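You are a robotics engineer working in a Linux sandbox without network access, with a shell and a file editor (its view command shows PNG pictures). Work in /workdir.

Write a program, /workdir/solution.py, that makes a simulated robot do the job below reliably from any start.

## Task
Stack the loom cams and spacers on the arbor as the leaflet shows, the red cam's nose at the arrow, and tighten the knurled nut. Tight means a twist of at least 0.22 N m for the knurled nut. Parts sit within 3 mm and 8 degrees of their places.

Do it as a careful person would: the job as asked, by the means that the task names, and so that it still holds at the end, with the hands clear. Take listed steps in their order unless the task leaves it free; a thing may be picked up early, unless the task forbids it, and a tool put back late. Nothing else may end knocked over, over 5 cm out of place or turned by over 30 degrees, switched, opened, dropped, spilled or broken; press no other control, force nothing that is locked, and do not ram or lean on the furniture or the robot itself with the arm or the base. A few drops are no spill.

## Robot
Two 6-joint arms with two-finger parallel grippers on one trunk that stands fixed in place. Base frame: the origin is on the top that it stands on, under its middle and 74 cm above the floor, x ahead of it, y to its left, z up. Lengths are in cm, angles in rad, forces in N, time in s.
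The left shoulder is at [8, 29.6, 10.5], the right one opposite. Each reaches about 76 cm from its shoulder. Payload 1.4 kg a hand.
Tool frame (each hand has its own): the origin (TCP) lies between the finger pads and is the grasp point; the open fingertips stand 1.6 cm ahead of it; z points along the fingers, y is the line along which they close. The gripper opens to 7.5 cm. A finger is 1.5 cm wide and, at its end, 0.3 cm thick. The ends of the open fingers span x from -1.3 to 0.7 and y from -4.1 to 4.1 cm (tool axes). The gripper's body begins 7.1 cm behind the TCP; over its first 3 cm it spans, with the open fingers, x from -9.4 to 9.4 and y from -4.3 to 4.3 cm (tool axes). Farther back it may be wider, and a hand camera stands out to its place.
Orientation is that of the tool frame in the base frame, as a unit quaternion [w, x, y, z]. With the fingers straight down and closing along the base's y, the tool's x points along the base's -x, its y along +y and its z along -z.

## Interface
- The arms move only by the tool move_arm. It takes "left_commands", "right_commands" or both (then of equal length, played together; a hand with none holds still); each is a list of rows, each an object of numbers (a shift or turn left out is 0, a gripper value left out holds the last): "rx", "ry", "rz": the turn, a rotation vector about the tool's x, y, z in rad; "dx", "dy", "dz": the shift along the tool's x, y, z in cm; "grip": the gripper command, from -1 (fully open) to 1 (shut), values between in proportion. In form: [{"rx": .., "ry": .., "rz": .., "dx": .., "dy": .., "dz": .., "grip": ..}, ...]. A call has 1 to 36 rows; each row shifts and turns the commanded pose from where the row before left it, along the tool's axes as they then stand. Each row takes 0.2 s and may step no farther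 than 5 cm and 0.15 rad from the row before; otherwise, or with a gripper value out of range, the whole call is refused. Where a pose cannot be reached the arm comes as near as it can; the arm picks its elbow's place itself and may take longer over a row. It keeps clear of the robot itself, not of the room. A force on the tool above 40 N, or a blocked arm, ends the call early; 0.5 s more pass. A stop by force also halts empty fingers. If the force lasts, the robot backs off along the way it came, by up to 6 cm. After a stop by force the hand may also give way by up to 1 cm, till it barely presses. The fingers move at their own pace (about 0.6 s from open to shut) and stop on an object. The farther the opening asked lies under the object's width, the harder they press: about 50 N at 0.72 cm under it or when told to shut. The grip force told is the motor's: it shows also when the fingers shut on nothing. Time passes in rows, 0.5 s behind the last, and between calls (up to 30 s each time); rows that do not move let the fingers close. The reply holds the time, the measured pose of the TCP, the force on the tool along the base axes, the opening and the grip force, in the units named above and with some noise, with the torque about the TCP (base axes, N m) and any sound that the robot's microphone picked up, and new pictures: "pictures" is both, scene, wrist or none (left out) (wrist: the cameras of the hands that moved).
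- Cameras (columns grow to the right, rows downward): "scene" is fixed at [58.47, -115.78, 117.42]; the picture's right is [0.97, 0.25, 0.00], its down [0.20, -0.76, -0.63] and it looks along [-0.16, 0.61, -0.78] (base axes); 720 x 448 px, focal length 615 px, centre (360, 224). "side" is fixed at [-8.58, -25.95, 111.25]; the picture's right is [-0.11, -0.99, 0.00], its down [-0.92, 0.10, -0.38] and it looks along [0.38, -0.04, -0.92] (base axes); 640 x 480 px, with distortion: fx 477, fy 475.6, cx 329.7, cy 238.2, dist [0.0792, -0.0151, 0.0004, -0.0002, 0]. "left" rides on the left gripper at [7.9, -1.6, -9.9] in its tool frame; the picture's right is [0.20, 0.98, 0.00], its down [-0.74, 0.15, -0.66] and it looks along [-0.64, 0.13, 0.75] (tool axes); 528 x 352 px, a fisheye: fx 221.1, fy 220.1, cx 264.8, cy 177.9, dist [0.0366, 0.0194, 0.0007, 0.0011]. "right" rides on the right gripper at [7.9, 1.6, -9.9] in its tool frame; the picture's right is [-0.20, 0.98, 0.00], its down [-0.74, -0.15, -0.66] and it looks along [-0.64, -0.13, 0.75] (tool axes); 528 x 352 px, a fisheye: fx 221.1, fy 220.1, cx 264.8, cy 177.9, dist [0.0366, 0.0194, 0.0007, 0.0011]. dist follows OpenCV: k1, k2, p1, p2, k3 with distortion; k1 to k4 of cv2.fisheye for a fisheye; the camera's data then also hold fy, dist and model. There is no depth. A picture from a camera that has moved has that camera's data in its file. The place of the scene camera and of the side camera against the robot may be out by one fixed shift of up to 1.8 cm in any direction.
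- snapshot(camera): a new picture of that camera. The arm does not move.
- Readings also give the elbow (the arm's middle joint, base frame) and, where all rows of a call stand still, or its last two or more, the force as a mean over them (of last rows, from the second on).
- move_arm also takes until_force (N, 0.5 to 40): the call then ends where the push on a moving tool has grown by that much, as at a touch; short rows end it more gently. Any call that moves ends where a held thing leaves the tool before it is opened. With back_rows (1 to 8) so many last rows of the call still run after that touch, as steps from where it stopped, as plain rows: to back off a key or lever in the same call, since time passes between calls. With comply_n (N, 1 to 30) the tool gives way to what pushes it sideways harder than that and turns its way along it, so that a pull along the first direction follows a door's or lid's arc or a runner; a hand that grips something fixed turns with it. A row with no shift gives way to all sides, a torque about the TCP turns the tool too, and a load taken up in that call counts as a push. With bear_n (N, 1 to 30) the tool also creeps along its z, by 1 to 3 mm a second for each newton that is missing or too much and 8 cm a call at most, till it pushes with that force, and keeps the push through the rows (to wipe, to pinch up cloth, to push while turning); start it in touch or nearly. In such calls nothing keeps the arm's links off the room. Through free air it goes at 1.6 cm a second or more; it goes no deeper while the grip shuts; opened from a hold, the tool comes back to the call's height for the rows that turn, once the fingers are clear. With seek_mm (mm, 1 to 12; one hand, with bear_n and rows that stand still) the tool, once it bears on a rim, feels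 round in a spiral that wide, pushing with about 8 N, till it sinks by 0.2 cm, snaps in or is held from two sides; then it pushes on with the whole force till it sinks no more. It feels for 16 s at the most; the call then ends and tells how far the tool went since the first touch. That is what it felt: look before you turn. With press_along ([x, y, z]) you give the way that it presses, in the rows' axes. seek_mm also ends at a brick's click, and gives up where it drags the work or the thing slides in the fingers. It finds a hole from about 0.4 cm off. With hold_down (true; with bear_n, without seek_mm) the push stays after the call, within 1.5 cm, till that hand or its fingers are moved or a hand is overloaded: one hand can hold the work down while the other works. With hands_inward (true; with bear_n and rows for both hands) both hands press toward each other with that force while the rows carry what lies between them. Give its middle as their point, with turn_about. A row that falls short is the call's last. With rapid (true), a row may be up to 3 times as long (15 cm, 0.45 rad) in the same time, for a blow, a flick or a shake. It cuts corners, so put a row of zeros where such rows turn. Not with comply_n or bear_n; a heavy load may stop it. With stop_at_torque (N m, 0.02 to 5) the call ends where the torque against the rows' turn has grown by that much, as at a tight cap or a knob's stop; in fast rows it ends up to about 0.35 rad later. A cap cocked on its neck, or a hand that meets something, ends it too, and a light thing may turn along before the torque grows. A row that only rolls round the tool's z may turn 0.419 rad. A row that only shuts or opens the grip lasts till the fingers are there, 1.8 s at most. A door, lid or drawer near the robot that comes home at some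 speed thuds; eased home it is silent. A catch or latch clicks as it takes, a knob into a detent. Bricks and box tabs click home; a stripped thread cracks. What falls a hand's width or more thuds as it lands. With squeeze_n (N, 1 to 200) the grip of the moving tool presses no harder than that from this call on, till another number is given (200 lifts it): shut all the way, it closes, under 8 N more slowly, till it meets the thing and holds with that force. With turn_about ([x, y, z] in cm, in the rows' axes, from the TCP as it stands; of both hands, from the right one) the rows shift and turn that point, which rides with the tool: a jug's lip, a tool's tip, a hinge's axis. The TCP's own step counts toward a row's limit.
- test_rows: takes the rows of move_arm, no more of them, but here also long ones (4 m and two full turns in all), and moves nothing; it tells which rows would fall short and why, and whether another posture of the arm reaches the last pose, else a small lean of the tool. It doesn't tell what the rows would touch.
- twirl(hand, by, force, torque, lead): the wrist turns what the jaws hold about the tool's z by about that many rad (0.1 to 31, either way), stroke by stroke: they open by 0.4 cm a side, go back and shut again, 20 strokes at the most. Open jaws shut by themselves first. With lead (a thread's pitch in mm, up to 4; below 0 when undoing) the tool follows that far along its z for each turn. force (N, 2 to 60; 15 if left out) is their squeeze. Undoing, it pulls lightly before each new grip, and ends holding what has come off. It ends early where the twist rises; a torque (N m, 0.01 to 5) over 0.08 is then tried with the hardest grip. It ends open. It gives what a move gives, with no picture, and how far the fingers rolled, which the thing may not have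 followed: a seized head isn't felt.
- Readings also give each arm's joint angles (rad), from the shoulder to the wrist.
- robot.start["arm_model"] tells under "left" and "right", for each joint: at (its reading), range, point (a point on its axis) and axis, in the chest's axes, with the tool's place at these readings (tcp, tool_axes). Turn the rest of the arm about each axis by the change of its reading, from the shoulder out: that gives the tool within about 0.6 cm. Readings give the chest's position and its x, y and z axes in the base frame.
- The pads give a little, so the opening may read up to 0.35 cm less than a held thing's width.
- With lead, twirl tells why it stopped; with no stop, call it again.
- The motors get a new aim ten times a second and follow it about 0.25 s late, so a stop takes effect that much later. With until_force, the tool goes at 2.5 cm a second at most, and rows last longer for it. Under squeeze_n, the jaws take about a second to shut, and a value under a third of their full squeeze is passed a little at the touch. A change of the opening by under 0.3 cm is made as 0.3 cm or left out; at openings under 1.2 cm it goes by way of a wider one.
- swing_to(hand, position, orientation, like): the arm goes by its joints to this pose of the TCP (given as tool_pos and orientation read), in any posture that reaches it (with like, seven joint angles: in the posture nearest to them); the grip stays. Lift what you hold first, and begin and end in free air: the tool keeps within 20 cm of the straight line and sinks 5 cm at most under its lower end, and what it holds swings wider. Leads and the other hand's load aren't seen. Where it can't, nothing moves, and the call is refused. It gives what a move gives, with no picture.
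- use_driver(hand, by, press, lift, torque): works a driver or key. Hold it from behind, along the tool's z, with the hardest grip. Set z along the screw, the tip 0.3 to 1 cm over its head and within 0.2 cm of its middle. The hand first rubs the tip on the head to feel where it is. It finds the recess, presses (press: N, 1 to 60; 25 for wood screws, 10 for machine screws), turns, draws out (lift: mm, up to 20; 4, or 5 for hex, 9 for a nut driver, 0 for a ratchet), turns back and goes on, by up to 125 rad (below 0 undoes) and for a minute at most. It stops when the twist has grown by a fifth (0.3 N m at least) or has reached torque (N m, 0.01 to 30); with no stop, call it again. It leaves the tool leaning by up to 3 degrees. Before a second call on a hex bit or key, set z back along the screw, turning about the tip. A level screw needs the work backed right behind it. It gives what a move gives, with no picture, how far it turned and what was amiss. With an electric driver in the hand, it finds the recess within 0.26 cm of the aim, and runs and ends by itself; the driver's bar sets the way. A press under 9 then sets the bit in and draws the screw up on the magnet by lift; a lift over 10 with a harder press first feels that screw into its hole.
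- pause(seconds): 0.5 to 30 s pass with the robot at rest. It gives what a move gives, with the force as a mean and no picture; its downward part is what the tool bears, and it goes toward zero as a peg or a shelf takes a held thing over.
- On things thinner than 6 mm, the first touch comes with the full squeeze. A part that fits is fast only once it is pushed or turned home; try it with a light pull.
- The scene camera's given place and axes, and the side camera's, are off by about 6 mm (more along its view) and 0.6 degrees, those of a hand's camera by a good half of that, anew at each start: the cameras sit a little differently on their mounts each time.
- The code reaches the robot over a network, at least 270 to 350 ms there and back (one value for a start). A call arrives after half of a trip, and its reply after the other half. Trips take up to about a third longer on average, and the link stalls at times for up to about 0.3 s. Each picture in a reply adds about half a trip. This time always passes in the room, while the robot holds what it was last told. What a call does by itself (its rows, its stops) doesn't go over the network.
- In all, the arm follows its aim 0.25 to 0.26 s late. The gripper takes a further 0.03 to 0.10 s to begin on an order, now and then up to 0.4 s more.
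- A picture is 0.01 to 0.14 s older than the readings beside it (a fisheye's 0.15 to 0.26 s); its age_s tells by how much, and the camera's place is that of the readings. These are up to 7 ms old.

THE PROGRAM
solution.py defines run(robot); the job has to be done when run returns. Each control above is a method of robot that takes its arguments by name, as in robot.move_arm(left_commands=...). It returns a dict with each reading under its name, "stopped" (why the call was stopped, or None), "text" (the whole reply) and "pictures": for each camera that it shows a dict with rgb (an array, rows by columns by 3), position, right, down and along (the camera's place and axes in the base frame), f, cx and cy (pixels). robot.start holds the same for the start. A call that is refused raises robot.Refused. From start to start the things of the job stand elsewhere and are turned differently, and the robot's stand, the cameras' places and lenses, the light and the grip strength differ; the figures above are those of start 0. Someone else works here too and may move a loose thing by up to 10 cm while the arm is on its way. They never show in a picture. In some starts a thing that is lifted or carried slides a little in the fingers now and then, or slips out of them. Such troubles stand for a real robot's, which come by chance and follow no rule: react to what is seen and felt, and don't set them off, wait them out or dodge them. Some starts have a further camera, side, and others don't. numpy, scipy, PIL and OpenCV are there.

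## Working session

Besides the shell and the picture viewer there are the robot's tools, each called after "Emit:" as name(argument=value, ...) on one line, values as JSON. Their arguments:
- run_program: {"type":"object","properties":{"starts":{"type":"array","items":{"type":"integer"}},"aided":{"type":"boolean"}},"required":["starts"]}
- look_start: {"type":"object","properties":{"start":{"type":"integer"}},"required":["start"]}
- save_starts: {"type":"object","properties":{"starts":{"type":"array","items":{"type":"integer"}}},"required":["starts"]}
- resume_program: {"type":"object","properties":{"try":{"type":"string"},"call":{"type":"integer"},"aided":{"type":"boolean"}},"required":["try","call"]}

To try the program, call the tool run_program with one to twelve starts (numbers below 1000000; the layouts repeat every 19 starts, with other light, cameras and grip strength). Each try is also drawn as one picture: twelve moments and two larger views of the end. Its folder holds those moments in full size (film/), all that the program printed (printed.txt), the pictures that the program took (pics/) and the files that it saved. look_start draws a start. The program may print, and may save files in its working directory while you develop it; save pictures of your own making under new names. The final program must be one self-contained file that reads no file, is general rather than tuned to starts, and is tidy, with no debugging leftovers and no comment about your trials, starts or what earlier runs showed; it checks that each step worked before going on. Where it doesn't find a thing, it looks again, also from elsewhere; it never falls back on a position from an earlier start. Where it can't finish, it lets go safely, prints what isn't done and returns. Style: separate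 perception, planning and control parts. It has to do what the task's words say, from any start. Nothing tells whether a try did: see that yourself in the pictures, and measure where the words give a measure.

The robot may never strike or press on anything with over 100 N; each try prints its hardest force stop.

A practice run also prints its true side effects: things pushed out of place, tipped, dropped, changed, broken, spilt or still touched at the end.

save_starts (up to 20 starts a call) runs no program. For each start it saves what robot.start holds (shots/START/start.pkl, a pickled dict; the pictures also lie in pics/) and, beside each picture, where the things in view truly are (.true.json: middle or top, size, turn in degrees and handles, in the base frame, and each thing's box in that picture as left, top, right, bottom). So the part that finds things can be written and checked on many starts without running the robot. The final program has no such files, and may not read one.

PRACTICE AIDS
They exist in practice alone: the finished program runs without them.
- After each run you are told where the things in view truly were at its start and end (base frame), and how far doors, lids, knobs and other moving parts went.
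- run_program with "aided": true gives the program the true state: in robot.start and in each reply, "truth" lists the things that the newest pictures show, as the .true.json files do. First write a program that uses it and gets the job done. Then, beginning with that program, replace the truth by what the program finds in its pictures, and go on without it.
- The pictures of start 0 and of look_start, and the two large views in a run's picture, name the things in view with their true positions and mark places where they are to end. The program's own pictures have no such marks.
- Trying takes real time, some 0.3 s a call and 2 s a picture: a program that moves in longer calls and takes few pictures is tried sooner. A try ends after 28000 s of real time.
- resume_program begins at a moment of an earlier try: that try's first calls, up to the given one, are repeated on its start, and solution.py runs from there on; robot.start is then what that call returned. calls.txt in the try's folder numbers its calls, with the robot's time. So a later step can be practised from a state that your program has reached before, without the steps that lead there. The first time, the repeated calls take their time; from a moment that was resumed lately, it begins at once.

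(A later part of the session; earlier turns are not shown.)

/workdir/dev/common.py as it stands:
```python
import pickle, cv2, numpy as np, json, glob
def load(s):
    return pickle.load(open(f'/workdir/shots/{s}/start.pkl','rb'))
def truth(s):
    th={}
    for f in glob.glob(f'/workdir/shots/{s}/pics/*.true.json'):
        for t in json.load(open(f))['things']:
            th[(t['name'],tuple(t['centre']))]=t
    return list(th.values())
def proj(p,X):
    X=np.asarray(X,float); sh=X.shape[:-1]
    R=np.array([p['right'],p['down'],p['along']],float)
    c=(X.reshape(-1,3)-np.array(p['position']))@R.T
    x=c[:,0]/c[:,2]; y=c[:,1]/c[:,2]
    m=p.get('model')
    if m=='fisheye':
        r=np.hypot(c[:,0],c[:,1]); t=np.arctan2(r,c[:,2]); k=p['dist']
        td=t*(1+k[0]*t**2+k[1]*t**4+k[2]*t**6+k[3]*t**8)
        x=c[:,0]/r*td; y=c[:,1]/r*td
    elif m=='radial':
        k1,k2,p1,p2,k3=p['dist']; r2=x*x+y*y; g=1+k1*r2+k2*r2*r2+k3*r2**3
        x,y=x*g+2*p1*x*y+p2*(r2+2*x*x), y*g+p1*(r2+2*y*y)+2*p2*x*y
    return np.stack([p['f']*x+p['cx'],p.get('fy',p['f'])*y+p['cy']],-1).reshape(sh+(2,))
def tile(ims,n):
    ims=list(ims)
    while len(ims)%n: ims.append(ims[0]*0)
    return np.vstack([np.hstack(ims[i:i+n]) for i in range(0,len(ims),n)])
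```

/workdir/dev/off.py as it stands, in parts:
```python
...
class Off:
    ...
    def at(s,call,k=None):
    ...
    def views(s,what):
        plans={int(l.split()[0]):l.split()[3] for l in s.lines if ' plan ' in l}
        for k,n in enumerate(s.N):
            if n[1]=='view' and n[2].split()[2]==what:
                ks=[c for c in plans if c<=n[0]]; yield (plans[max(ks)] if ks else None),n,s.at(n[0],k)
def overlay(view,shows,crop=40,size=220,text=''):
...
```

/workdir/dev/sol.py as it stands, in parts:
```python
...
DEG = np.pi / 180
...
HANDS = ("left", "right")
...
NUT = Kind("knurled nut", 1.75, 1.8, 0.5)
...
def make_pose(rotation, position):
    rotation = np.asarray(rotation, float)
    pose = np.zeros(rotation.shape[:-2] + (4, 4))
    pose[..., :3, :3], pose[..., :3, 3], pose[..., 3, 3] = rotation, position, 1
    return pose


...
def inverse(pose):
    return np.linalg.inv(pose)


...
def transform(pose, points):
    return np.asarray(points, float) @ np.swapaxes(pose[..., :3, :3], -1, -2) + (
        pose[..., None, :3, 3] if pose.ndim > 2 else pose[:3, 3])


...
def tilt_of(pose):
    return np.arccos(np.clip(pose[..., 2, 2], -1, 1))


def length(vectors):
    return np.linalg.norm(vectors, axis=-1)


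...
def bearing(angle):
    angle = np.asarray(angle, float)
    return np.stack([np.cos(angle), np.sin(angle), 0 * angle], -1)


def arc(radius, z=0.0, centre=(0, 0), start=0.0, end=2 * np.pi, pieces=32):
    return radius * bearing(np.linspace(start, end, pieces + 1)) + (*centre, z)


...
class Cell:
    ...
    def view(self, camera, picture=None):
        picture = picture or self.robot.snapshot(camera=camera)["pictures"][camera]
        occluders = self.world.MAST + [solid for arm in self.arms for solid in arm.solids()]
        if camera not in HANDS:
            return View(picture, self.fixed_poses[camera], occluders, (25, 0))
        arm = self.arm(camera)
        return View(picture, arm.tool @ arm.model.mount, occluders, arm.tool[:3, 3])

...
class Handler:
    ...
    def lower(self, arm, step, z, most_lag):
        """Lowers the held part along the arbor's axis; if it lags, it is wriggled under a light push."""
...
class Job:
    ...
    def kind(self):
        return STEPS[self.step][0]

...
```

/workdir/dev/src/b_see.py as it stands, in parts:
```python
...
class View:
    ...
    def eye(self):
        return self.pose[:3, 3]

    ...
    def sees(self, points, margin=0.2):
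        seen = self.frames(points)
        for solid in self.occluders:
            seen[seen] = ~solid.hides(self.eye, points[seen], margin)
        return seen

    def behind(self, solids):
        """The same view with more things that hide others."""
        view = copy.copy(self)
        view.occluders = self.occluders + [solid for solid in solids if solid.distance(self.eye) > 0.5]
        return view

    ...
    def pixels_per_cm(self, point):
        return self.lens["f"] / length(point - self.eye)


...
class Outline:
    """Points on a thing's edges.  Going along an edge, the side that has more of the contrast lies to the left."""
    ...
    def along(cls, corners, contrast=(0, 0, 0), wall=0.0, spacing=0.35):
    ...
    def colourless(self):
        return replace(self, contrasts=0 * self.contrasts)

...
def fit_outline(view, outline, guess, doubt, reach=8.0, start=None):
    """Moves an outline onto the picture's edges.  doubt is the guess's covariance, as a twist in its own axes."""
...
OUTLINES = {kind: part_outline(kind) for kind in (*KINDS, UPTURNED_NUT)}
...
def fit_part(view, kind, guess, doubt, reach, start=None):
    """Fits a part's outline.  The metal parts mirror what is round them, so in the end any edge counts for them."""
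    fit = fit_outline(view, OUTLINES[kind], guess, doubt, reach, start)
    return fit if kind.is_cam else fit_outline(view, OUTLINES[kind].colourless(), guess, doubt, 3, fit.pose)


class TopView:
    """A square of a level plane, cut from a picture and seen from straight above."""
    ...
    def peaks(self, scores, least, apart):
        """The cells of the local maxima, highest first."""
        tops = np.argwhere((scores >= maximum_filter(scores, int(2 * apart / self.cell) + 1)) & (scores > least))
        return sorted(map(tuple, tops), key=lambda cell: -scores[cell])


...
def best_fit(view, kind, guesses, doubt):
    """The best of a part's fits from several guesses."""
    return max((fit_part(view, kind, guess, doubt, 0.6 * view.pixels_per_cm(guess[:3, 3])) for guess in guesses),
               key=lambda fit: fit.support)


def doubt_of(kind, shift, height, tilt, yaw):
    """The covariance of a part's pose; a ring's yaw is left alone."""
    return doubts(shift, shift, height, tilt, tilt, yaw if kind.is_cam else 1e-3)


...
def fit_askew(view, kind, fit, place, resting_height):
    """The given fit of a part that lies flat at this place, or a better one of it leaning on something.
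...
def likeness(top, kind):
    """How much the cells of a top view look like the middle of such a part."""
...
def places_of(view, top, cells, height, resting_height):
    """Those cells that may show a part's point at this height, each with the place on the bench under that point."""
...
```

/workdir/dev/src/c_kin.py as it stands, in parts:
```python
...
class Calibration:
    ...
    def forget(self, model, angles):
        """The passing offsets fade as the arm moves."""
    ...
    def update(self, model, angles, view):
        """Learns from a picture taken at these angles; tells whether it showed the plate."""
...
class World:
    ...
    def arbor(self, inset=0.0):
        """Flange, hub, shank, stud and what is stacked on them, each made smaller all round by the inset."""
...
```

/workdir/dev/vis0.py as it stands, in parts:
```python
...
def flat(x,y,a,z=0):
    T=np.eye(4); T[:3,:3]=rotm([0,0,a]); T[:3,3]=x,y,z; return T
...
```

View /workdir/v/ends.png

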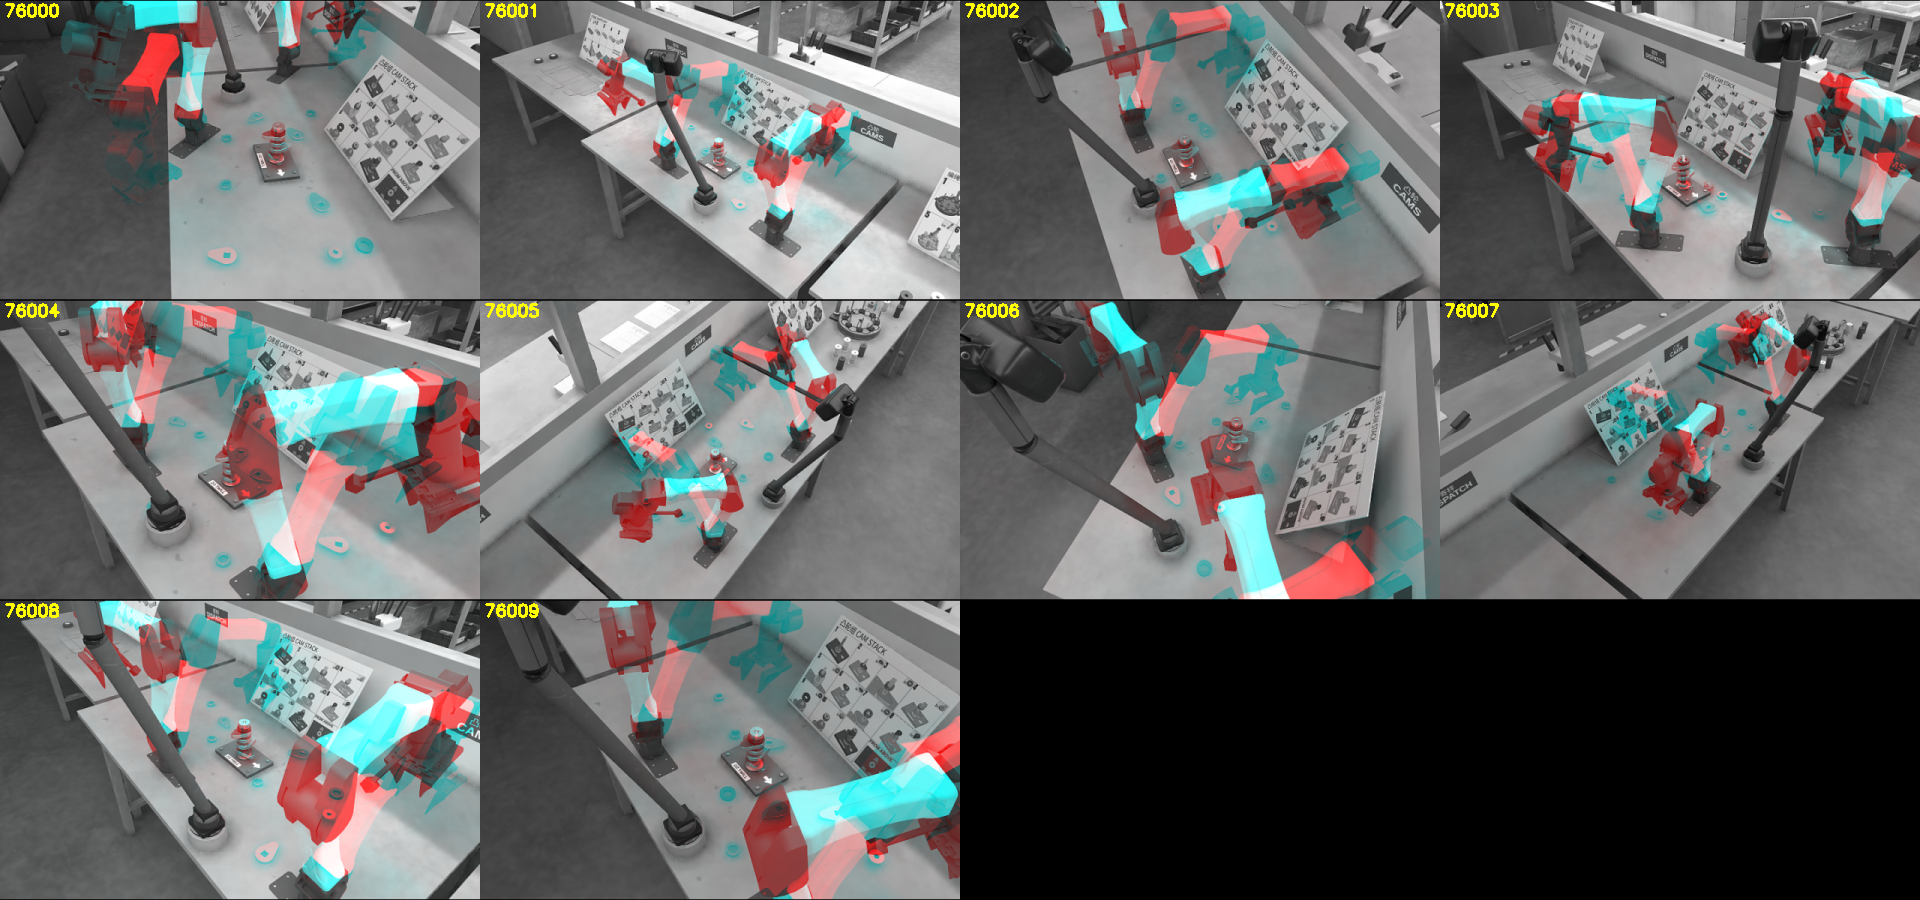

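```bash
cd /workdir && export OMP_NUM_THREADS=1 OPENBLAS_NUM_THREADS=1 && cat > dev/t_nut1.py <<'EOF'
from off import *
ims=[]
for run in ('044_start2','044_start5','044_start9','044_start13'):
    O=Off(run); c=0
    for name,n,v in O.views('sight'):
        if 'knurled' in n[2] and float(n[2].split()[5])<0.6 and c<8:
            c+=1
            tr=[t for t in (O.truth or []) if 'nut' in str(t.get('name','')).lower()] if isinstance(O.truth,list) else O.truth
            print(run,n[2][:110], tr)
            ims.append(overlay(v,[(OUTLINES[NUT],n[5][0])],crop=50,size=240,text=f'{run[9:]} {n[0]} {n[2].split()[5]}'))
    while len(ims)%8: ims.append(np.zeros_like(ims[0]))
cv2.imwrite('/workdir/v/a.png',tile(ims,8))
EOF
python dev/t_nut1.py | cut -c1-330
```

```text
044_start2 217 t570 sight knurled nut 0.56 1.00 [-0.42  0.03  0.36 -0.09 -0.23 -0.  ] 0.44 [{'name': 'knurled nut', 'centre': [23.4, 13.6, 1.6], 'size': [3.5, 3.5, 1.8], 'yaw': -121.0, 'tilt': 41, 'foot_top_z': [-0.7, 3.9]}]
044_start2 219 t573 sight knurled nut 0.46 1.00 [-0.1   0.05 -0.28  0.09 -0.26 -0.  ] 0.16 [{'name': 'knurled nut', 'centre': [23.4, 13.6, 1.6], 'size': [3.5, 3.5, 1.8], 'yaw': -121.0, 'tilt': 41, 'foot_top_z': [-0.7, 3.9]}]
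044_start2 230 t597 sight knurled nut 0.50 1.00 [-0.49 -0.05  0.8  -0.01 -0.25 -0.  ] 0.59 [{'name': 'knurled nut', 'centre': [23.4, 13.6, 1.6], 'size': [3.5, 3.5, 1.8], 'yaw': -121.0, 'tilt': 41, 'foot_top_z': [-0.7, 3.9]}]
044_start2 232 t600 sight knurled nut 0.50 1.00 [ 0.11 -0.14 -0.93  0.04  0.19  0.  ] -0.34 [{'name': 'knurled nut', 'centre': [23.4, 13.6, 1.6], 'size': [3.5, 3.5, 1.8], 'yaw': -121.0, 'tilt': 41, 'foot_top_z': [-0.7, 3.9]}]
044_start2 234 t602 sight knurled nut 0.54 1.00 [ 0.03  0.05 -0.06 -0.03  0.25 -0.  ] -0.40 [{'name': 'knurled nut', 'centre': [23.4, 13.6, 1.6], 'size': [3.5, 3.5, 1.8], 'yaw': -121.0, 'tilt': 41, 'foot_top_z': [-0.7, 3.9]}]
044_start2 236 t604 sight knurled nut 0.50 1.00 [-0.12 -0.06  0.32 -0.02 -0.04  0.  ] -0.08 [{'name': 'knurled nut', 'centre': [23.4, 13.6, 1.6], 'size': [3.5, 3.5, 1.8], 'yaw': -121.0, 'tilt': 41, 'foot_top_z': [-0.7, 3.9]}]
044_start2 238 t606 sight knurled nut 0.48 1.00 [ 0.25  0.13 -0.48  0.12  0.32  0.  ] -0.56 [{'name': 'knurled nut', 'centre': [23.4, 13.6, 1.6], 'size': [3.5, 3.5, 1.8], 'yaw': -121.0, 'tilt': 41, 'foot_top_z': [-0.7, 3.9]}]
044_start2 246 t622 sight knurled nut 0.56 1.00 [-0.4   0.07  0.35 -0.19 -0.17 -0.  ] 0.29 [{'name': 'knurled nut', 'centre': [23.4, 13.6, 1.6], 'size': [3.5, 3.5, 1.8], 'yaw': -121.0, 'tilt': 41, 'foot_top_z': [-0.7, 3.9]}]
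044_start5 259 t711 sight knurled nut 0.50 1.00 [-0.23 -0.18 -0.2   0.05 -0.08  0.  ] -0.35 [{'name': 'knurled nut', 'centre': [16.8, 8.6, 1.5], 'size': [3.5, 3.5, 1.8], 'yaw': -135.0, 'tilt': 26, 'foot_top_z': [-0.5, 3.4]}]
044_start5 261 t714 sight knurled nut 0.44 1.00 [ 0.09  0.01  0.15  0.   -0.16  0.  ] -0.19 [{'name': 'knurled nut', 'centre': [16.8, 8.6, 1.5], 'size': [3.5, 3.5, 1.8], 'yaw': -135.0, 'tilt': 26, 'foot_top_z': [-0.5, 3.4]}]
044_start5 268 t730 sight knurled nut 0.44 1.00 [-0.41 -0.12 -0.13  0.09 -0.04  0.  ] -0.26 [{'name': 'knurled nut', 'centre': [16.8, 8.6, 1.5], 'size': [3.5, 3.5, 1.8], 'yaw': -135.0, 'tilt': 26, 'foot_top_z': [-0.5, 3.4]}]
044_start5 275 t754 sight knurled nut 0.44 1.00 [-0.31  0.03 -0.19  0.36  0.21  0.  ] -0.00 [{'name': 'knurled nut', 'centre': [16.8, 8.6, 1.5], 'size': [3.5, 3.5, 1.8], 'yaw': -135.0, 'tilt': 26, 'foot_top_z': [-0.5, 3.4]}]
044_start5 281 t766 sight knurled nut 0.42 1.00 [ 0.    0.05 -0.01 -0.04  0.19 -0.  ] -0.01 [{'name': 'knurled nut', 'centre': [16.8, 8.6, 1.5], 'size': [3.5, 3.5, 1.8], 'yaw': -135.0, 'tilt': 26, 'foot_top_z': [-0.5, 3.4]}]
044_start5 288 t780 sight knurled nut 0.52 1.00 [-0.25  0.07 -0.03  0.07  0.05  0.  ] -0.13 [{'name': 'knurled nut', 'centre': [16.8, 8.6, 1.5], 'size': [3.5, 3.5, 1.8], 'yaw': -135.0, 'tilt': 26, 'foot_top_z': [-0.5, 3.4]}]
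044_start5 290 t783 sight knurled nut 0.54 1.00 [-0.13  0.   -0.11  0.   -0.14  0.  ] -0.24 [{'name': 'knurled nut', 'centre': [16.8, 8.6, 1.5], 'size': [3.5, 3.5, 1.8], 'yaw': -135.0, 'tilt': 26, 'foot_top_z': [-0.5, 3.4]}]
044_start5 292 t785 sight knurled nut 0.42 1.00 [ 0.09 -0.02  0.15  0.06 -0.1  -0.  ] -0.09 [{'name': 'knurled nut', 'centre': [16.8, 8.6, 1.5], 'size': [3.5, 3.5, 1.8], 'yaw': -135.0, 'tilt': 26, 'foot_top_z': [-0.5, 3.4]}]
044_start9 311 t790 sight knurled nut 0.52 1.00 [-0.17 -0.03 -0.13  0.15 -0.07 -0.  ] -0.12 [{'name': 'knurled nut', 'centre': [28.8, -0.6, 1.6], 'size': [3.5, 3.5, 1.8], 'yaw': 101.0, 'tilt': 43, 'foot_top_z': [-0.4, 3.6]}]
044_start9 313 t792 sight knurled nut 0.46 1.00 [ 0.02 -0.07 -0.08  0.17 -0.1   0.  ] -0.21 [{'name': 'knurled nut', 'centre': [28.8, -0.6, 1.6], 'size': [3.5, 3.5, 1.8], 'yaw': 101.0, 'tilt': 43, 'foot_top_z': [-0.4, 3.6]}]
044_start9 353 t915 sight knurled nut 0.50 1.00 [-0.03  0.06  0.28  0.01 -0.11 -0.  ] 0.23 [{'name': 'knurled nut', 'centre': [28.8, -0.6, 1.6], 'size': [3.5, 3.5, 1.8], 'yaw': 101.0, 'tilt': 43, 'foot_top_z': [-0.4, 3.6]}]
044_start9 355 t917 sight knurled nut 0.40 1.00 [-0.1  -0.09 -0.21  0.1  -0.06 -0.  ] 0.02 [{'name': 'knurled nut', 'centre': [28.8, -0.6, 1.6], 'size': [3.5, 3.5, 1.8], 'yaw': 101.0, 'tilt': 43, 'foot_top_z': [-0.4, 3.6]}]
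044_start9 366 t944 sight knurled nut 0.46 1.00 [-0.18  0.13 -0.03 -0.01 -0.02 -0.  ] -0.08 [{'name': 'knurled nut', 'centre': [28.8, -0.6, 1.6], 'size': [3.5, 3.5, 1.8], 'yaw': 101.0, 'tilt': 43, 'foot_top_z': [-0.4, 3.6]}]
044_start9 393 t1005 sight knurled nut 0.44 1.00 [-0.19  0.02  0.24  0.17  0.04  0.  ] 0.10 [{'name': 'knurled nut', 'centre': [28.8, -0.6, 1.6], 'size': [3.5, 3.5, 1.8], 'yaw': 103.0, 'tilt': 41, 'foot_top_z': [-0.4, 3.6]}]
044_start9 401 t1022 sight knurled nut 0.50 1.00 [-0.29  0.15 -0.   -0.06 -0.04 -0.  ] -0.06 [{'name': 'knurled nut', 'centre': [28.8, -0.6, 1.6], 'size': [3.5, 3.5, 1.8], 'yaw': 103.0, 'tilt': 41, 'foot_top_z': [-0.4, 3.6]}]
044_start9 403 t1025 sight knurled nut 0.40 1.00 [-0.06 -0.17 -0.21  0.06 -0.01  0.  ] -0.26 [{'name': 'knurled nut', 'centre': [28.8, -0.6, 1.6], 'size': [3.5, 3.5, 1.8], 'yaw': 103.0, 'tilt': 41, 'foot_top_z': [-0.4, 3.6]}]
044_start13 352 t872 sight knurled nut 0.40 1.00 [-0.21  0.15  0.09 -0.26 -0.39  0.  ] -0.04 [{'name': 'knurled nut', 'centre': [23.2, 23.2, 1.6], 'size': [3.5, 3.5, 1.8], 'yaw': 53.0, 'tilt': 36, 'foot_top_z': [-0.3, 3.5]}]
044_start13 361 t897 sight knurled nut 0.46 1.00 [-0.02  0.08 -0.17  0.04 -0.08  0.  ] -0.12 [{'name': 'knurled nut', 'centre': [23.2, 23.2, 1.6], 'size': [3.5, 3.5, 1.8], 'yaw': 53.0, 'tilt': 36, 'foot_top_z': [-0.3, 3.5]}]
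044_start13 367 t913 sight knurled nut 0.42 1.00 [-0.02  0.09 -0.25  0.01 -0.01  0.  ] -0.63 [{'name': 'knurled nut', 'centre': [23.2, 23.2, 1.6], 'size': [3.5, 3.5, 1.8], 'yaw': 53.0, 'tilt': 36, 'foot_top_z': [-0.3, 3.5]}]
044_start13 373 t930 sight knurled nut 0.48 1.00 [-0.13  0.07 -0.5  -0.01 -0.05  0.  ] -0.75 [{'name': 'knurled nut', 'centre': [23.2, 23.2, 1.6], 'size': [3.5, 3.5, 1.8], 'yaw': 53.0, 'tilt': 36, 'foot_top_z': [-0.3, 3.5]}]
044_start13 379 t946 sight knurled nut 0.50 1.00 [ 0.    0.09  0.11  0.04 -0.05  0.  ] -0.22 [{'name': 'knurled nut', 'centre': [23.2, 23.2, 1.6], 'size': [3.5, 3.5, 1.8], 'yaw': 53.0, 'tilt': 36, 'foot_top_z': [-0.3, 3.5]}]
044_start13 383 t951 sight knurled nut 0.44 1.00 [-0.06  0.01  0.04 -0.06 -0.01 -0.  ] -0.18 [{'name': 'knurled nut', 'centre': [23.2, 23.2, 1.6], 'size': [3.5, 3.5, 1.8], 'yaw': 53.0, 'tilt': 36, 'foot_top_z': [-0.3, 3.5]}]
044_start13 399 t992 sight knurled nut 0.58 1.00 [ 0.07  0.08  0.24  0.05 -0.07 -0.  ] 0.21 [{'name': 'knurled nut', 'centre': [23.2, 23.2, 1.6], 'size': [3.5, 3.5, 1.8], 'yaw': 53.0, 'tilt': 36, 'foot_top_z': [-0.3, 3.5]}]
044_start13 401 t995 sight knurled nut 0.52 1.00 [ 0.09 -0.07 -0.1   0.24 -0.12  0.  ] 0.11 [{'name': 'knurled nut', 'centre': [23.2, 23.2, 1.6], 'size': [3.5, 3.5, 1.8], 'yaw': 53.0, 'tilt': 36, 'foot_top_z': [-0.3, 3.5]}]
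```

View /workdir/v/a.png

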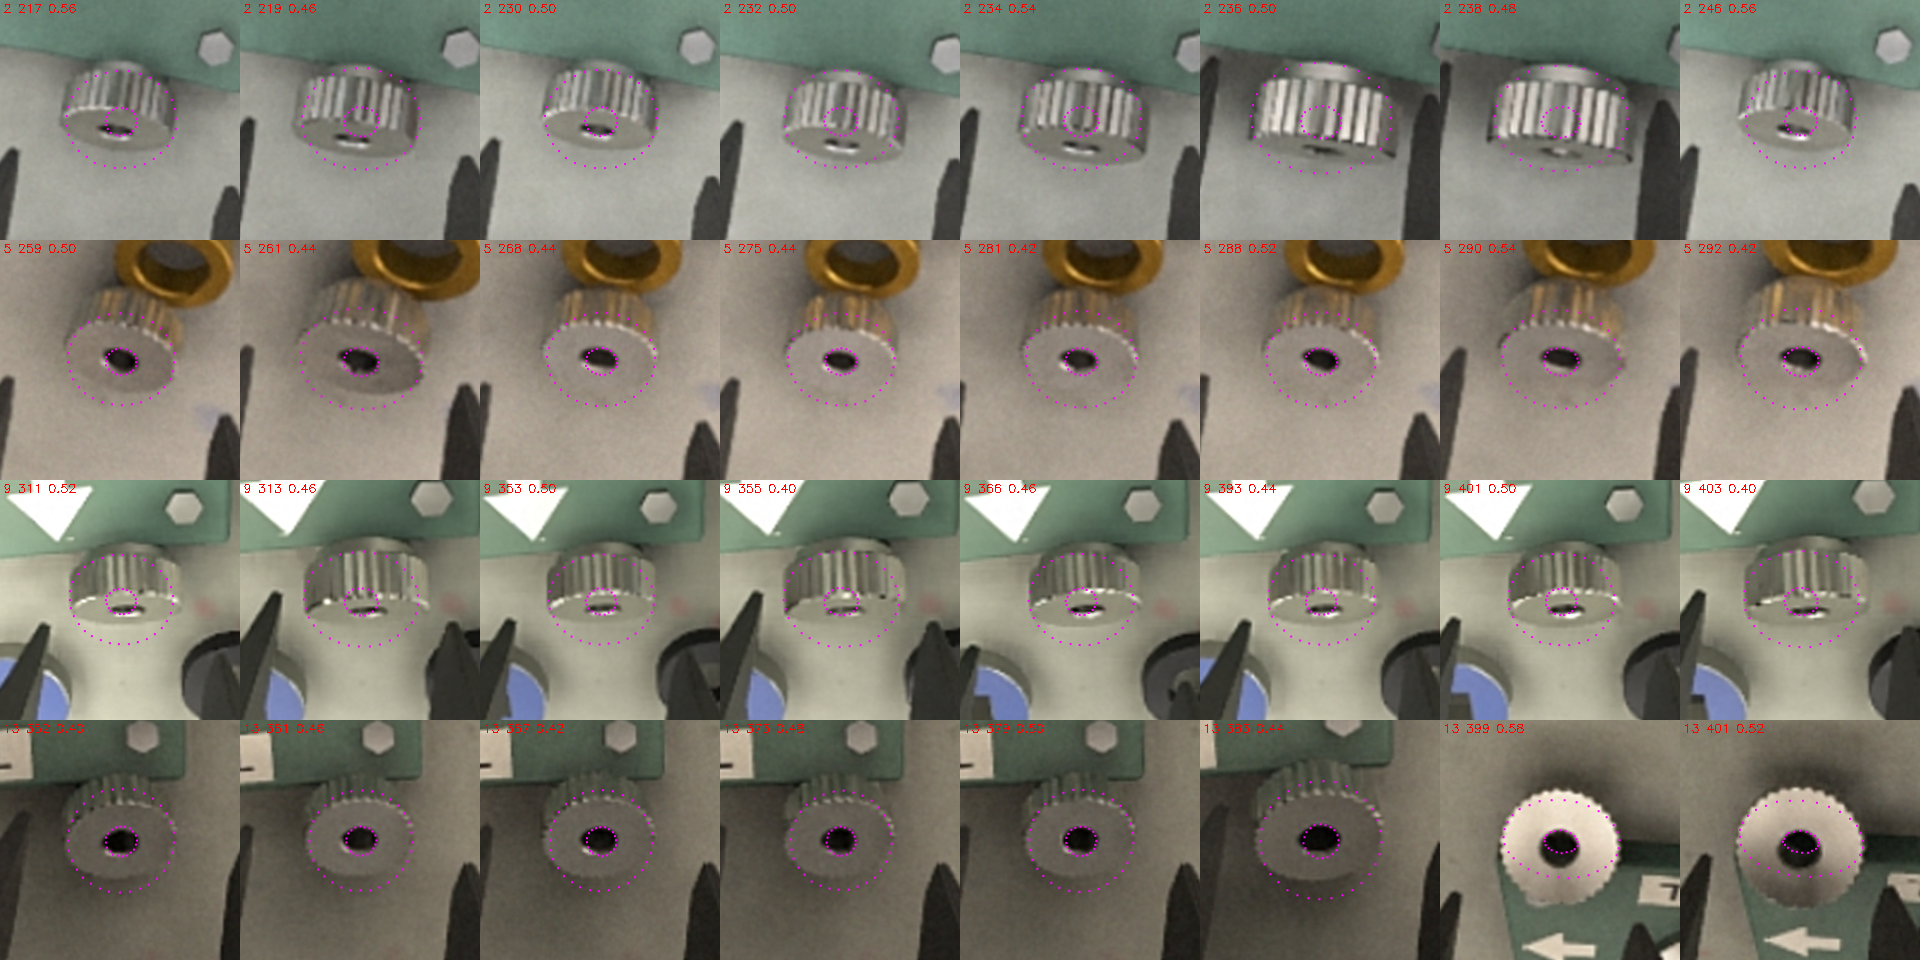

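```bash
cd /workdir && export OMP_NUM_THREADS=1 OPENBLAS_NUM_THREADS=1 && cat > dev/t_nut2.py <<'EOF'
from off import *
import pickle
# collect all close hand views of the nut with truth
D=[]
for run in ('043_start3','043_start5','043_start9','043_start13','044_start2','044_start5','044_start9','044_start13'):
    O=Off(run)
    for i,(name,k,r) in enumerate(O.log):
        if name=='snapshot' and k['camera'] in HANDS and isinstance(r.get('truth'),list) and i>25:
            T={t['name']:t for t in r['truth']}
            if 'knurled nut' not in T: continue
            try: v=O.at(i)
            except Exception as e: continue
            W=O.J.world; a=O.arm
            if a.load: continue
            t=T['knurled nut']; c=np.array(t['centre'],float); ray=v.eye-c
            if length(ray)<28 and ray[2]>0.6*length(ray):
                O.J.cell.calibration.forget(a.model,a.angles); seen=O.J.cell.calibration.update(a.model,a.angles,v); v=O.J.cell.view(a.hand,v.lens).behind(W.arbor()[2:])
                if v.sees(c+arc(1.5,pieces=6)).all():
                    D.append((run,i,v,copy.deepcopy(W),t,seen))
print(len(D)); pickle.dump(D,open('/tmp/nutviews.pkl','wb'))
from collections import Counter
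print(Counter((d[0],d[4].get('tilt',0)) for d in D))
EOF
python dev/t_nut2.py; ls -la /tmp/nutviews.pkl
```

```text
271
Counter({('044_start2', 41): 32, ('043_start9', 90): 24, ('044_start5', 26): 23, ('044_start13', 36): 23, ('043_start3', 35): 22, ('044_start9', 43): 22, ('043_start13', 0): 19, ('044_start13', 0): 18, ('044_start13', 38): 15, ('044_start9', 41): 14, ('043_start3', 0): 11, ('043_start5', 90): 10, ('044_start2', 0): 8, ('043_start3', 90): 7, ('044_start9', 0): 6, ('043_start9', 0): 5, ('044_start5', 0): 5, ('043_start5', 0): 4, ('044_start9', 90): 3})
-rw-r--r-- 1 agent agent 760534311 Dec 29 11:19 /tmp/nutviews.pkl
```

```bash
cd /workdir && export OMP_NUM_THREADS=1 OPENBLAS_NUM_THREADS=1 && cat > dev/t_nut3.py <<'EOF'
from off import *
import pickle,time
D=pickle.load(open('/tmp/nutviews.pkl','rb'))
def leans(kind,pose,eye,tilts=(22,40),n=8):
    mouth=transform(pose,(0,0,kind.height))
    for tilt,d in itertools.product(np.array(tilts)*DEG,np.arange(n)*2*np.pi/n):
        z=pose[2,3]+kind.radius*np.sin(tilt)+kind.height*np.cos(tilt)
        at=eye+(mouth-eye)*(z-eye[2])/(mouth[2]-eye[2]); R=Rotation.from_rotvec(tilt*bearing(d)).as_matrix()@pose[:3,:3]
        yield make_pose(R,at-R@(0,0,kind.height))
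def body(eye,pose):
    e=transform(inverse(pose),eye); a=np.arctan2(e[1],e[0]); d=np.hypot(e[0],e[1]); O=OUTLINES[NUT]
    if d>NUT.radius+3:
        h=np.arccos(NUT.radius/d)
        O=O+Outline.along(arc(1.72,0.5,start=a-h,end=a+h,pieces=14))
        for s in (1,-1): O=O+Outline.along([1.72*bearing(a+s*h)+(0,0,.5),1.72*bearing(a+s*h)+(0,0,1.75)],spacing=.25)
    return O
ims=[];rows=[]
for run,i,v,W,t,seen in D[::int(sys.argv[1])]:
    tilt=t.get('tilt',0)
    if tilt>60: continue
    c=np.array(t['centre'],float); top=TopView(v,c,6,1.2,0.2); sc=likeness(top,NUT)
    pl=[(cell,p) for cell,p in places_of(v,top,top.peaks(sc,0.15,1.5),1.8,W.resting_height) if length(p[:2,3]-c[:2])<3]
    if not pl: print(run,i,tilt,'no peak',sc.max().round(2)); continue
    place=pl[0][1]; flat=best_fit(v,NUT,[place],doubt_of(NUT,.6,.45,.02,.3))
    old=fit_askew(v,NUT,flat,place,W.resting_height); t0=time.time()
    fits=[fit_part(v,NUT,g,doubt_of(NUT,.4,.3,.15,.3),0.5*v.pixels_per_cm(c)) for g in leans(NUT,place,v.eye)]; new=max(fits,key=lambda f:f.support); t1=time.time()
    f2=[fit_outline(v,body(v.eye,f.pose).colourless(),f.pose,doubt_of(NUT,.2,.3,.1,.3),3) for f in fits]; n2=max(f2,key=lambda f:f.support); flat2=fit_outline(v,body(v.eye,flat.pose).colourless(),flat.pose,doubt_of(NUT,.2,.3,.02,.3),3)
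    ray=v.eye-c; az=lambda f:np.arctan2(*(W.plate[:3,:3].T@f.pose[:3,2])[1::-1])/DEG
    print(f'{run} {i} true {tilt} slant {np.arccos(ray[2]/length(ray))/DEG:.0f} d {length(ray):.0f} like {sc[pl[0][0]]:.2f} flat {flat.support:.2f} {flat2.support:.2f} | old {old.support:.2f} {tilt_of(old.pose)/DEG:.0f} | new {new.support:.2f} {tilt_of(new.pose)/DEG:.0f} az {az(new):.0f} | body {n2.support:.2f} {tilt_of(n2.pose)/DEG:.0f} az {az(n2):.0f}')
    ims.append(overlay(v,[(body(v.eye,n2.pose),n2.pose)],crop=42,size=190,text=f'{run[9:]} {i} {tilt} {tilt_of(n2.pose)/DEG:.0f} {n2.support:.2f}'))
cv2.imwrite('/workdir/v/a.png',tile(ims[:60],10))
EOF
python dev/t_nut3.py 3
```

```text
043_start3 26 true 0 slant 15 d 19 like 0.59 flat 0.94 0.94 | old 0.94 0 | new 1.00 20 az -80 | body 1.00 7 az -100
043_start3 33 true 0 slant 30 d 17 like 0.43 flat 0.73 0.66 | old 0.73 1 | new 0.85 8 az -123 | body 0.74 7 az -110
043_start3 160 true 0 slant 35 d 19 like 0.83 flat 0.96 0.76 | old 0.96 1 | new 0.96 3 az -60 | body 0.80 3 az -97
043_start3 179 true 35 slant 18 d 19 like 0.65 flat 0.56 0.58 | old 0.56 0 | new 0.96 33 az 91 | body 0.82 34 az 91
043_start3 215 true 35 slant 47 d 20 like 0.20 flat 0.31 0.39 | old 0.31 0 | new 0.87 33 az 86 | body 0.78 32 az 87
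043_start3 262 true 35 slant 6 d 15 like 0.47 flat 0.73 0.70 | old 1.00 30 | new 1.00 30 az 89 | body 0.84 30 az 90
043_start3 286 true 35 slant 17 d 18 like 0.68 flat 0.56 0.58 | old 0.56 0 | new 0.88 34 az 89 | body 0.78 33 az 87
043_start3 297 true 35 slant 22 d 14 like 0.66 flat 0.38 0.40 | old 0.38 0 | new 0.87 33 az 88 | body 0.76 33 az 88
043_start3 312 true 35 slant 22 d 14 like 0.64 flat 0.40 0.37 | old 0.40 0 | new 0.87 32 az 90 | body 0.75 32 az 89
043_start3 324 true 35 slant 22 d 14 like 0.67 flat 0.38 0.38 | old 0.38 0 | new 0.83 33 az 90 | body 0.74 33 az 89
043_start3 339 true 35 slant 23 d 14 like 0.67 flat 0.40 0.37 | old 0.40 0 | new 0.85 33 az 90 | body 0.78 34 az 89
043_start5 35 true 0 slant 31 d 16 like 0.71 flat 0.79 0.75 | old 0.79 0 | new 0.83 3 az 73 | body 0.75 1 az 76
043_start9 26 true 0 slant 6 d 17 like 0.61 flat 0.69 0.67 | old 0.69 0 | new 0.81 20 az 137 | body 0.87 10 az 174
043_start9 34 true 0 slant 29 d 14 like 0.47 flat 0.77 0.63 | old 0.77 1 | new 0.81 2 az -102 | body 0.66 4 az -44
043_start13 28 true 0 slant 29 d 16 like 0.28 flat 0.90 0.71 | old 0.90 1 | new 0.94 5 az 39 | body 0.78 4 az 3
043_start13 51 true 0 slant 24 d 19 like 0.79 flat 0.92 0.84 | old 0.92 1 | new 0.94 6 az -25 | body 0.86 28 az -69
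043_start13 66 true 0 slant 27 d 17 like 0.69 flat 0.96 0.87 | old 0.96 0 | new 0.98 2 az 145 | body 0.87 2 az 65
043_start13 72 true 0 slant 35 d 13 like 0.28 flat 0.81 0.78 | old 0.81 0 | new 0.96 1 az 61 | body 0.83 4 az -51
043_start13 95 true 0 slant 30 d 15 like 0.29 flat 0.83 0.75 | old 0.83 1 | new 0.92 3 az 104 | body 0.78 3 az 66
043_start13 192 true 0 slant 38 d 20 like 0.79 flat 0.96 0.76 | old 0.96 1 | new 0.96 0 az -69 | body 0.82 2 az 147
044_start2 136 true 0 slant 47 d 20 like 0.87 flat 0.94 0.83 | old 0.94 1 | new 0.94 1 az -56 | body 0.83 1 az -78
044_start2 190 true 0 slant 26 d 15 like 0.54 flat 0.87 0.75 | old 0.87 0 | new 0.90 3 az -149 | body 0.80 1 az 170
044_start2 197 true 0 slant 29 d 14 like 0.51 flat 0.75 0.68 | old 0.75 1 | new 0.92 1 az 29 | body 0.72 1 az -75
044_start2 217 41 no peak 0.09
044_start2 225 true 41 slant 8 d 17 like 0.70 flat 0.60 0.62 | old 0.94 38 | new 1.00 38 az 88 | body 0.88 38 az 89
044_start2 232 41 no peak 0.14
044_start2 238 41 no peak 0.06
044_start2 248 true 41 slant 26 d 15 like 0.17 flat 0.40 0.32 | old 0.40 0 | new 0.52 46 az 101 | body 0.42 41 az 138
044_start2 254 41 no peak 0.09
044_start2 264 41 no peak 0.14
044_start2 273 41 no peak 0.13
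044_start2 285 true 41 slant 18 d 17 like 0.64 flat 0.40 0.37 | old 0.40 0 | new 0.92 39 az 91 | body 0.82 39 az 90
044_start2 293 41 no peak 0.09
044_start2 302 41 no peak 0.12
044_start5 233 true 0 slant 27 d 18 like 0.58 flat 0.81 0.74 | old 0.81 1 | new 0.85 5 az 73 | body 0.79 3 az 63
044_start5 255 true 26 slant 16 d 18 like 0.84 flat 0.52 0.51 | old 0.52 0 | new 0.87 27 az -95 | body 0.83 25 az -91
044_start5 265 true 26 slant 6 d 17 like 0.58 flat 0.62 0.62 | old 0.62 0 | new 0.85 24 az -84 | body 0.80 24 az -80
044_start5 275 true 26 slant 27 d 17 like 0.65 flat 0.44 0.46 | old 0.44 0 | new 0.81 24 az -86 | body 0.75 24 az -87
044_start5 285 true 26 slant 6 d 18 like 0.72 flat 0.62 0.60 | old 0.62 0 | new 0.92 24 az -91 | body 0.86 22 az -91
044_start5 292 true 26 slant 29 d 15 like 0.63 flat 0.42 0.41 | old 0.42 0 | new 0.85 27 az -94 | body 0.75 28 az -94
044_start5 301 true 26 slant 29 d 15 like 0.61 flat 0.46 0.43 | old 0.46 1 | new 0.88 24 az -88 | body 0.80 25 az -89
044_start5 319 true 26 slant 27 d 17 like 0.68 flat 0.50 0.42 | old 0.50 0 | new 0.81 25 az -98 | body 0.76 24 az -95
044_start5 327 true 26 slant 29 d 15 like 0.72 flat 0.52 0.46 | old 0.52 1 | new 0.77 24 az -85 | body 0.72 25 az -84
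044_start9 266 true 0 slant 12 d 17 like 0.53 flat 0.77 0.71 | old 0.77 0 | new 0.83 22 az 96 | body 0.87 10 az 82
044_start9 273 true 0 slant 31 d 13 like 0.46 flat 0.73 0.76 | old 0.73 1 | new 0.83 6 az 53 | body 0.80 2 az 121
044_start9 311 43 no peak 0.17
044_start9 319 true 43 slant 10 d 17 like 0.64 flat 0.35 0.37 | old 0.96 41 | new 0.98 41 az 3 | body 0.91 41 az 3
044_start9 330 true 43 slant 7 d 16 like 0.72 flat 0.40 0.38 | old 0.40 0 | new 0.90 41 az 0 | body 0.84 41 az 3
044_start9 336 true 43 slant 6 d 17 like 0.67 flat 0.38 0.38 | old 0.38 0 | new 0.90 40 az 3 | body 0.84 40 az 3
044_start9 347 true 43 slant 6 d 17 like 0.74 flat 0.48 0.46 | old 0.48 0 | new 0.92 41 az 3 | body 0.88 41 az 4
044_start9 359 true 43 slant 11 d 18 like 0.64 flat 0.48 0.48 | old 0.48 0 | new 0.79 42 az 0 | body 0.71 41 az 2
044_start9 366 true 43 slant 28 d 18 like 0.17 flat 0.29 0.29 | old 0.29 0 | new 0.44 51 az -2 | body 0.38 44 az 60
044_start9 389 true 41 slant 4 d 18 like 0.73 flat 0.52 0.52 | old 0.52 0 | new 0.87 39 az 1 | body 0.84 38 az -1
044_start9 401 41 no peak 0.26
044_start9 411 true 41 slant 5 d 16 like 0.72 flat 0.40 0.40 | old 0.40 0 | new 0.94 39 az -1 | body 0.86 40 az 1
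044_start9 417 true 41 slant 8 d 17 like 0.76 flat 0.38 0.38 | old 0.94 39 | new 0.96 39 az -0 | body 0.87 39 az 1
044_start9 428 true 41 slant 40 d 14 like 0.73 flat 0.44 0.39 | old 0.44 1 | new 0.75 28 az -21 | body 0.77 49 az 1
044_start13 229 true 0 slant 53 d 22 like 0.72 flat 1.00 0.87 | old 1.00 1 | new 1.00 1 az 30 | body 0.88 0 az -50
044_start13 298 true 0 slant 29 d 16 like 0.24 flat 0.79 0.68 | old 0.79 1 | new 0.85 7 az 60 | body 0.72 7 az 65
044_start13 324 true 0 slant 28 d 18 like 0.48 flat 0.85 0.72 | old 0.85 0 | new 0.94 4 az -35 | body 0.83 6 az -31
044_start13 345 true 36 slant 7 d 17 like 0.75 flat 0.56 0.62 | old 0.81 23 | new 0.81 22 az 114 | body 0.70 23 az 110
044_start13 356 true 36 slant 9 d 17 like 0.77 flat 0.60 0.60 | old 0.60 0 | new 0.83 32 az -91 | body 0.80 34 az -90
044_start13 364 true 36 slant 9 d 18 like 0.82 flat 0.48 0.48 | old 0.48 0 | new 0.88 33 az -86 | body 0.86 33 az -90
044_start13 373 true 36 slant 11 d 18 like 0.84 flat 0.44 0.48 | old 0.85 34 | new 0.90 34 az -88 | body 0.78 34 az -87
044_start13 383 true 36 slant 14 d 15 like 0.71 flat 0.44 0.44 | old 0.79 34 | new 0.81 34 az -87 | body 0.78 33 az -90
044_start13 399 true 36 slant 46 d 16 like 0.54 flat 0.50 0.53 | old 0.50 0 | new 0.75 32 az -109 | body 0.79 42 az -102
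044_start13 414 true 36 slant 6 d 17 like 0.73 flat 0.65 0.65 | old 0.85 34 | new 0.87 36 az -86 | body 0.80 35 az -86
044_start13 421 true 36 slant 35 d 15 like 0.65 flat 0.48 0.50 | old 0.48 0 | new 0.73 36 az -105 | body 0.79 37 az -67
044_start13 443 true 0 slant 22 d 17 like 0.77 flat 0.81 0.70 | old 0.81 1 | new 0.81 5 az 110 | body 0.79 5 az 55
044_start13 554 true 0 slant 22 d 17 like 0.74 flat 0.87 0.71 | old 0.87 1 | new 0.88 1 az -133 | body 0.80 5 az 4
044_start13 560 true 0 slant 31 d 13 like 0.36 flat 0.77 0.71 | old 0.77 1 | new 0.81 6 az 64 | body 0.79 3 az 80
044_start13 582 true 38 slant 13 d 18 like 0.66 flat 0.52 0.38 | old 0.52 0 | new 0.96 36 az 1 | body 0.84 36 az 0
044_start13 591 true 38 slant 23 d 17 like 0.36 flat 0.46 0.46 | old 0.46 0 | new 0.98 37 az -1 | body 0.89 37 az -0
044_start13 600 true 38 slant 5 d 17 like 0.70 flat 0.40 0.42 | old 0.81 34 | new 0.92 35 az 4 | body 0.79 35 az 4
044_start13 608 38 no peak 0.41
044_start13 625 true 38 slant 23 d 17 like 0.27 flat 0.44 0.50 | old 0.44 1 | new 1.00 37 az -1 | body 0.88 36 az -1
```

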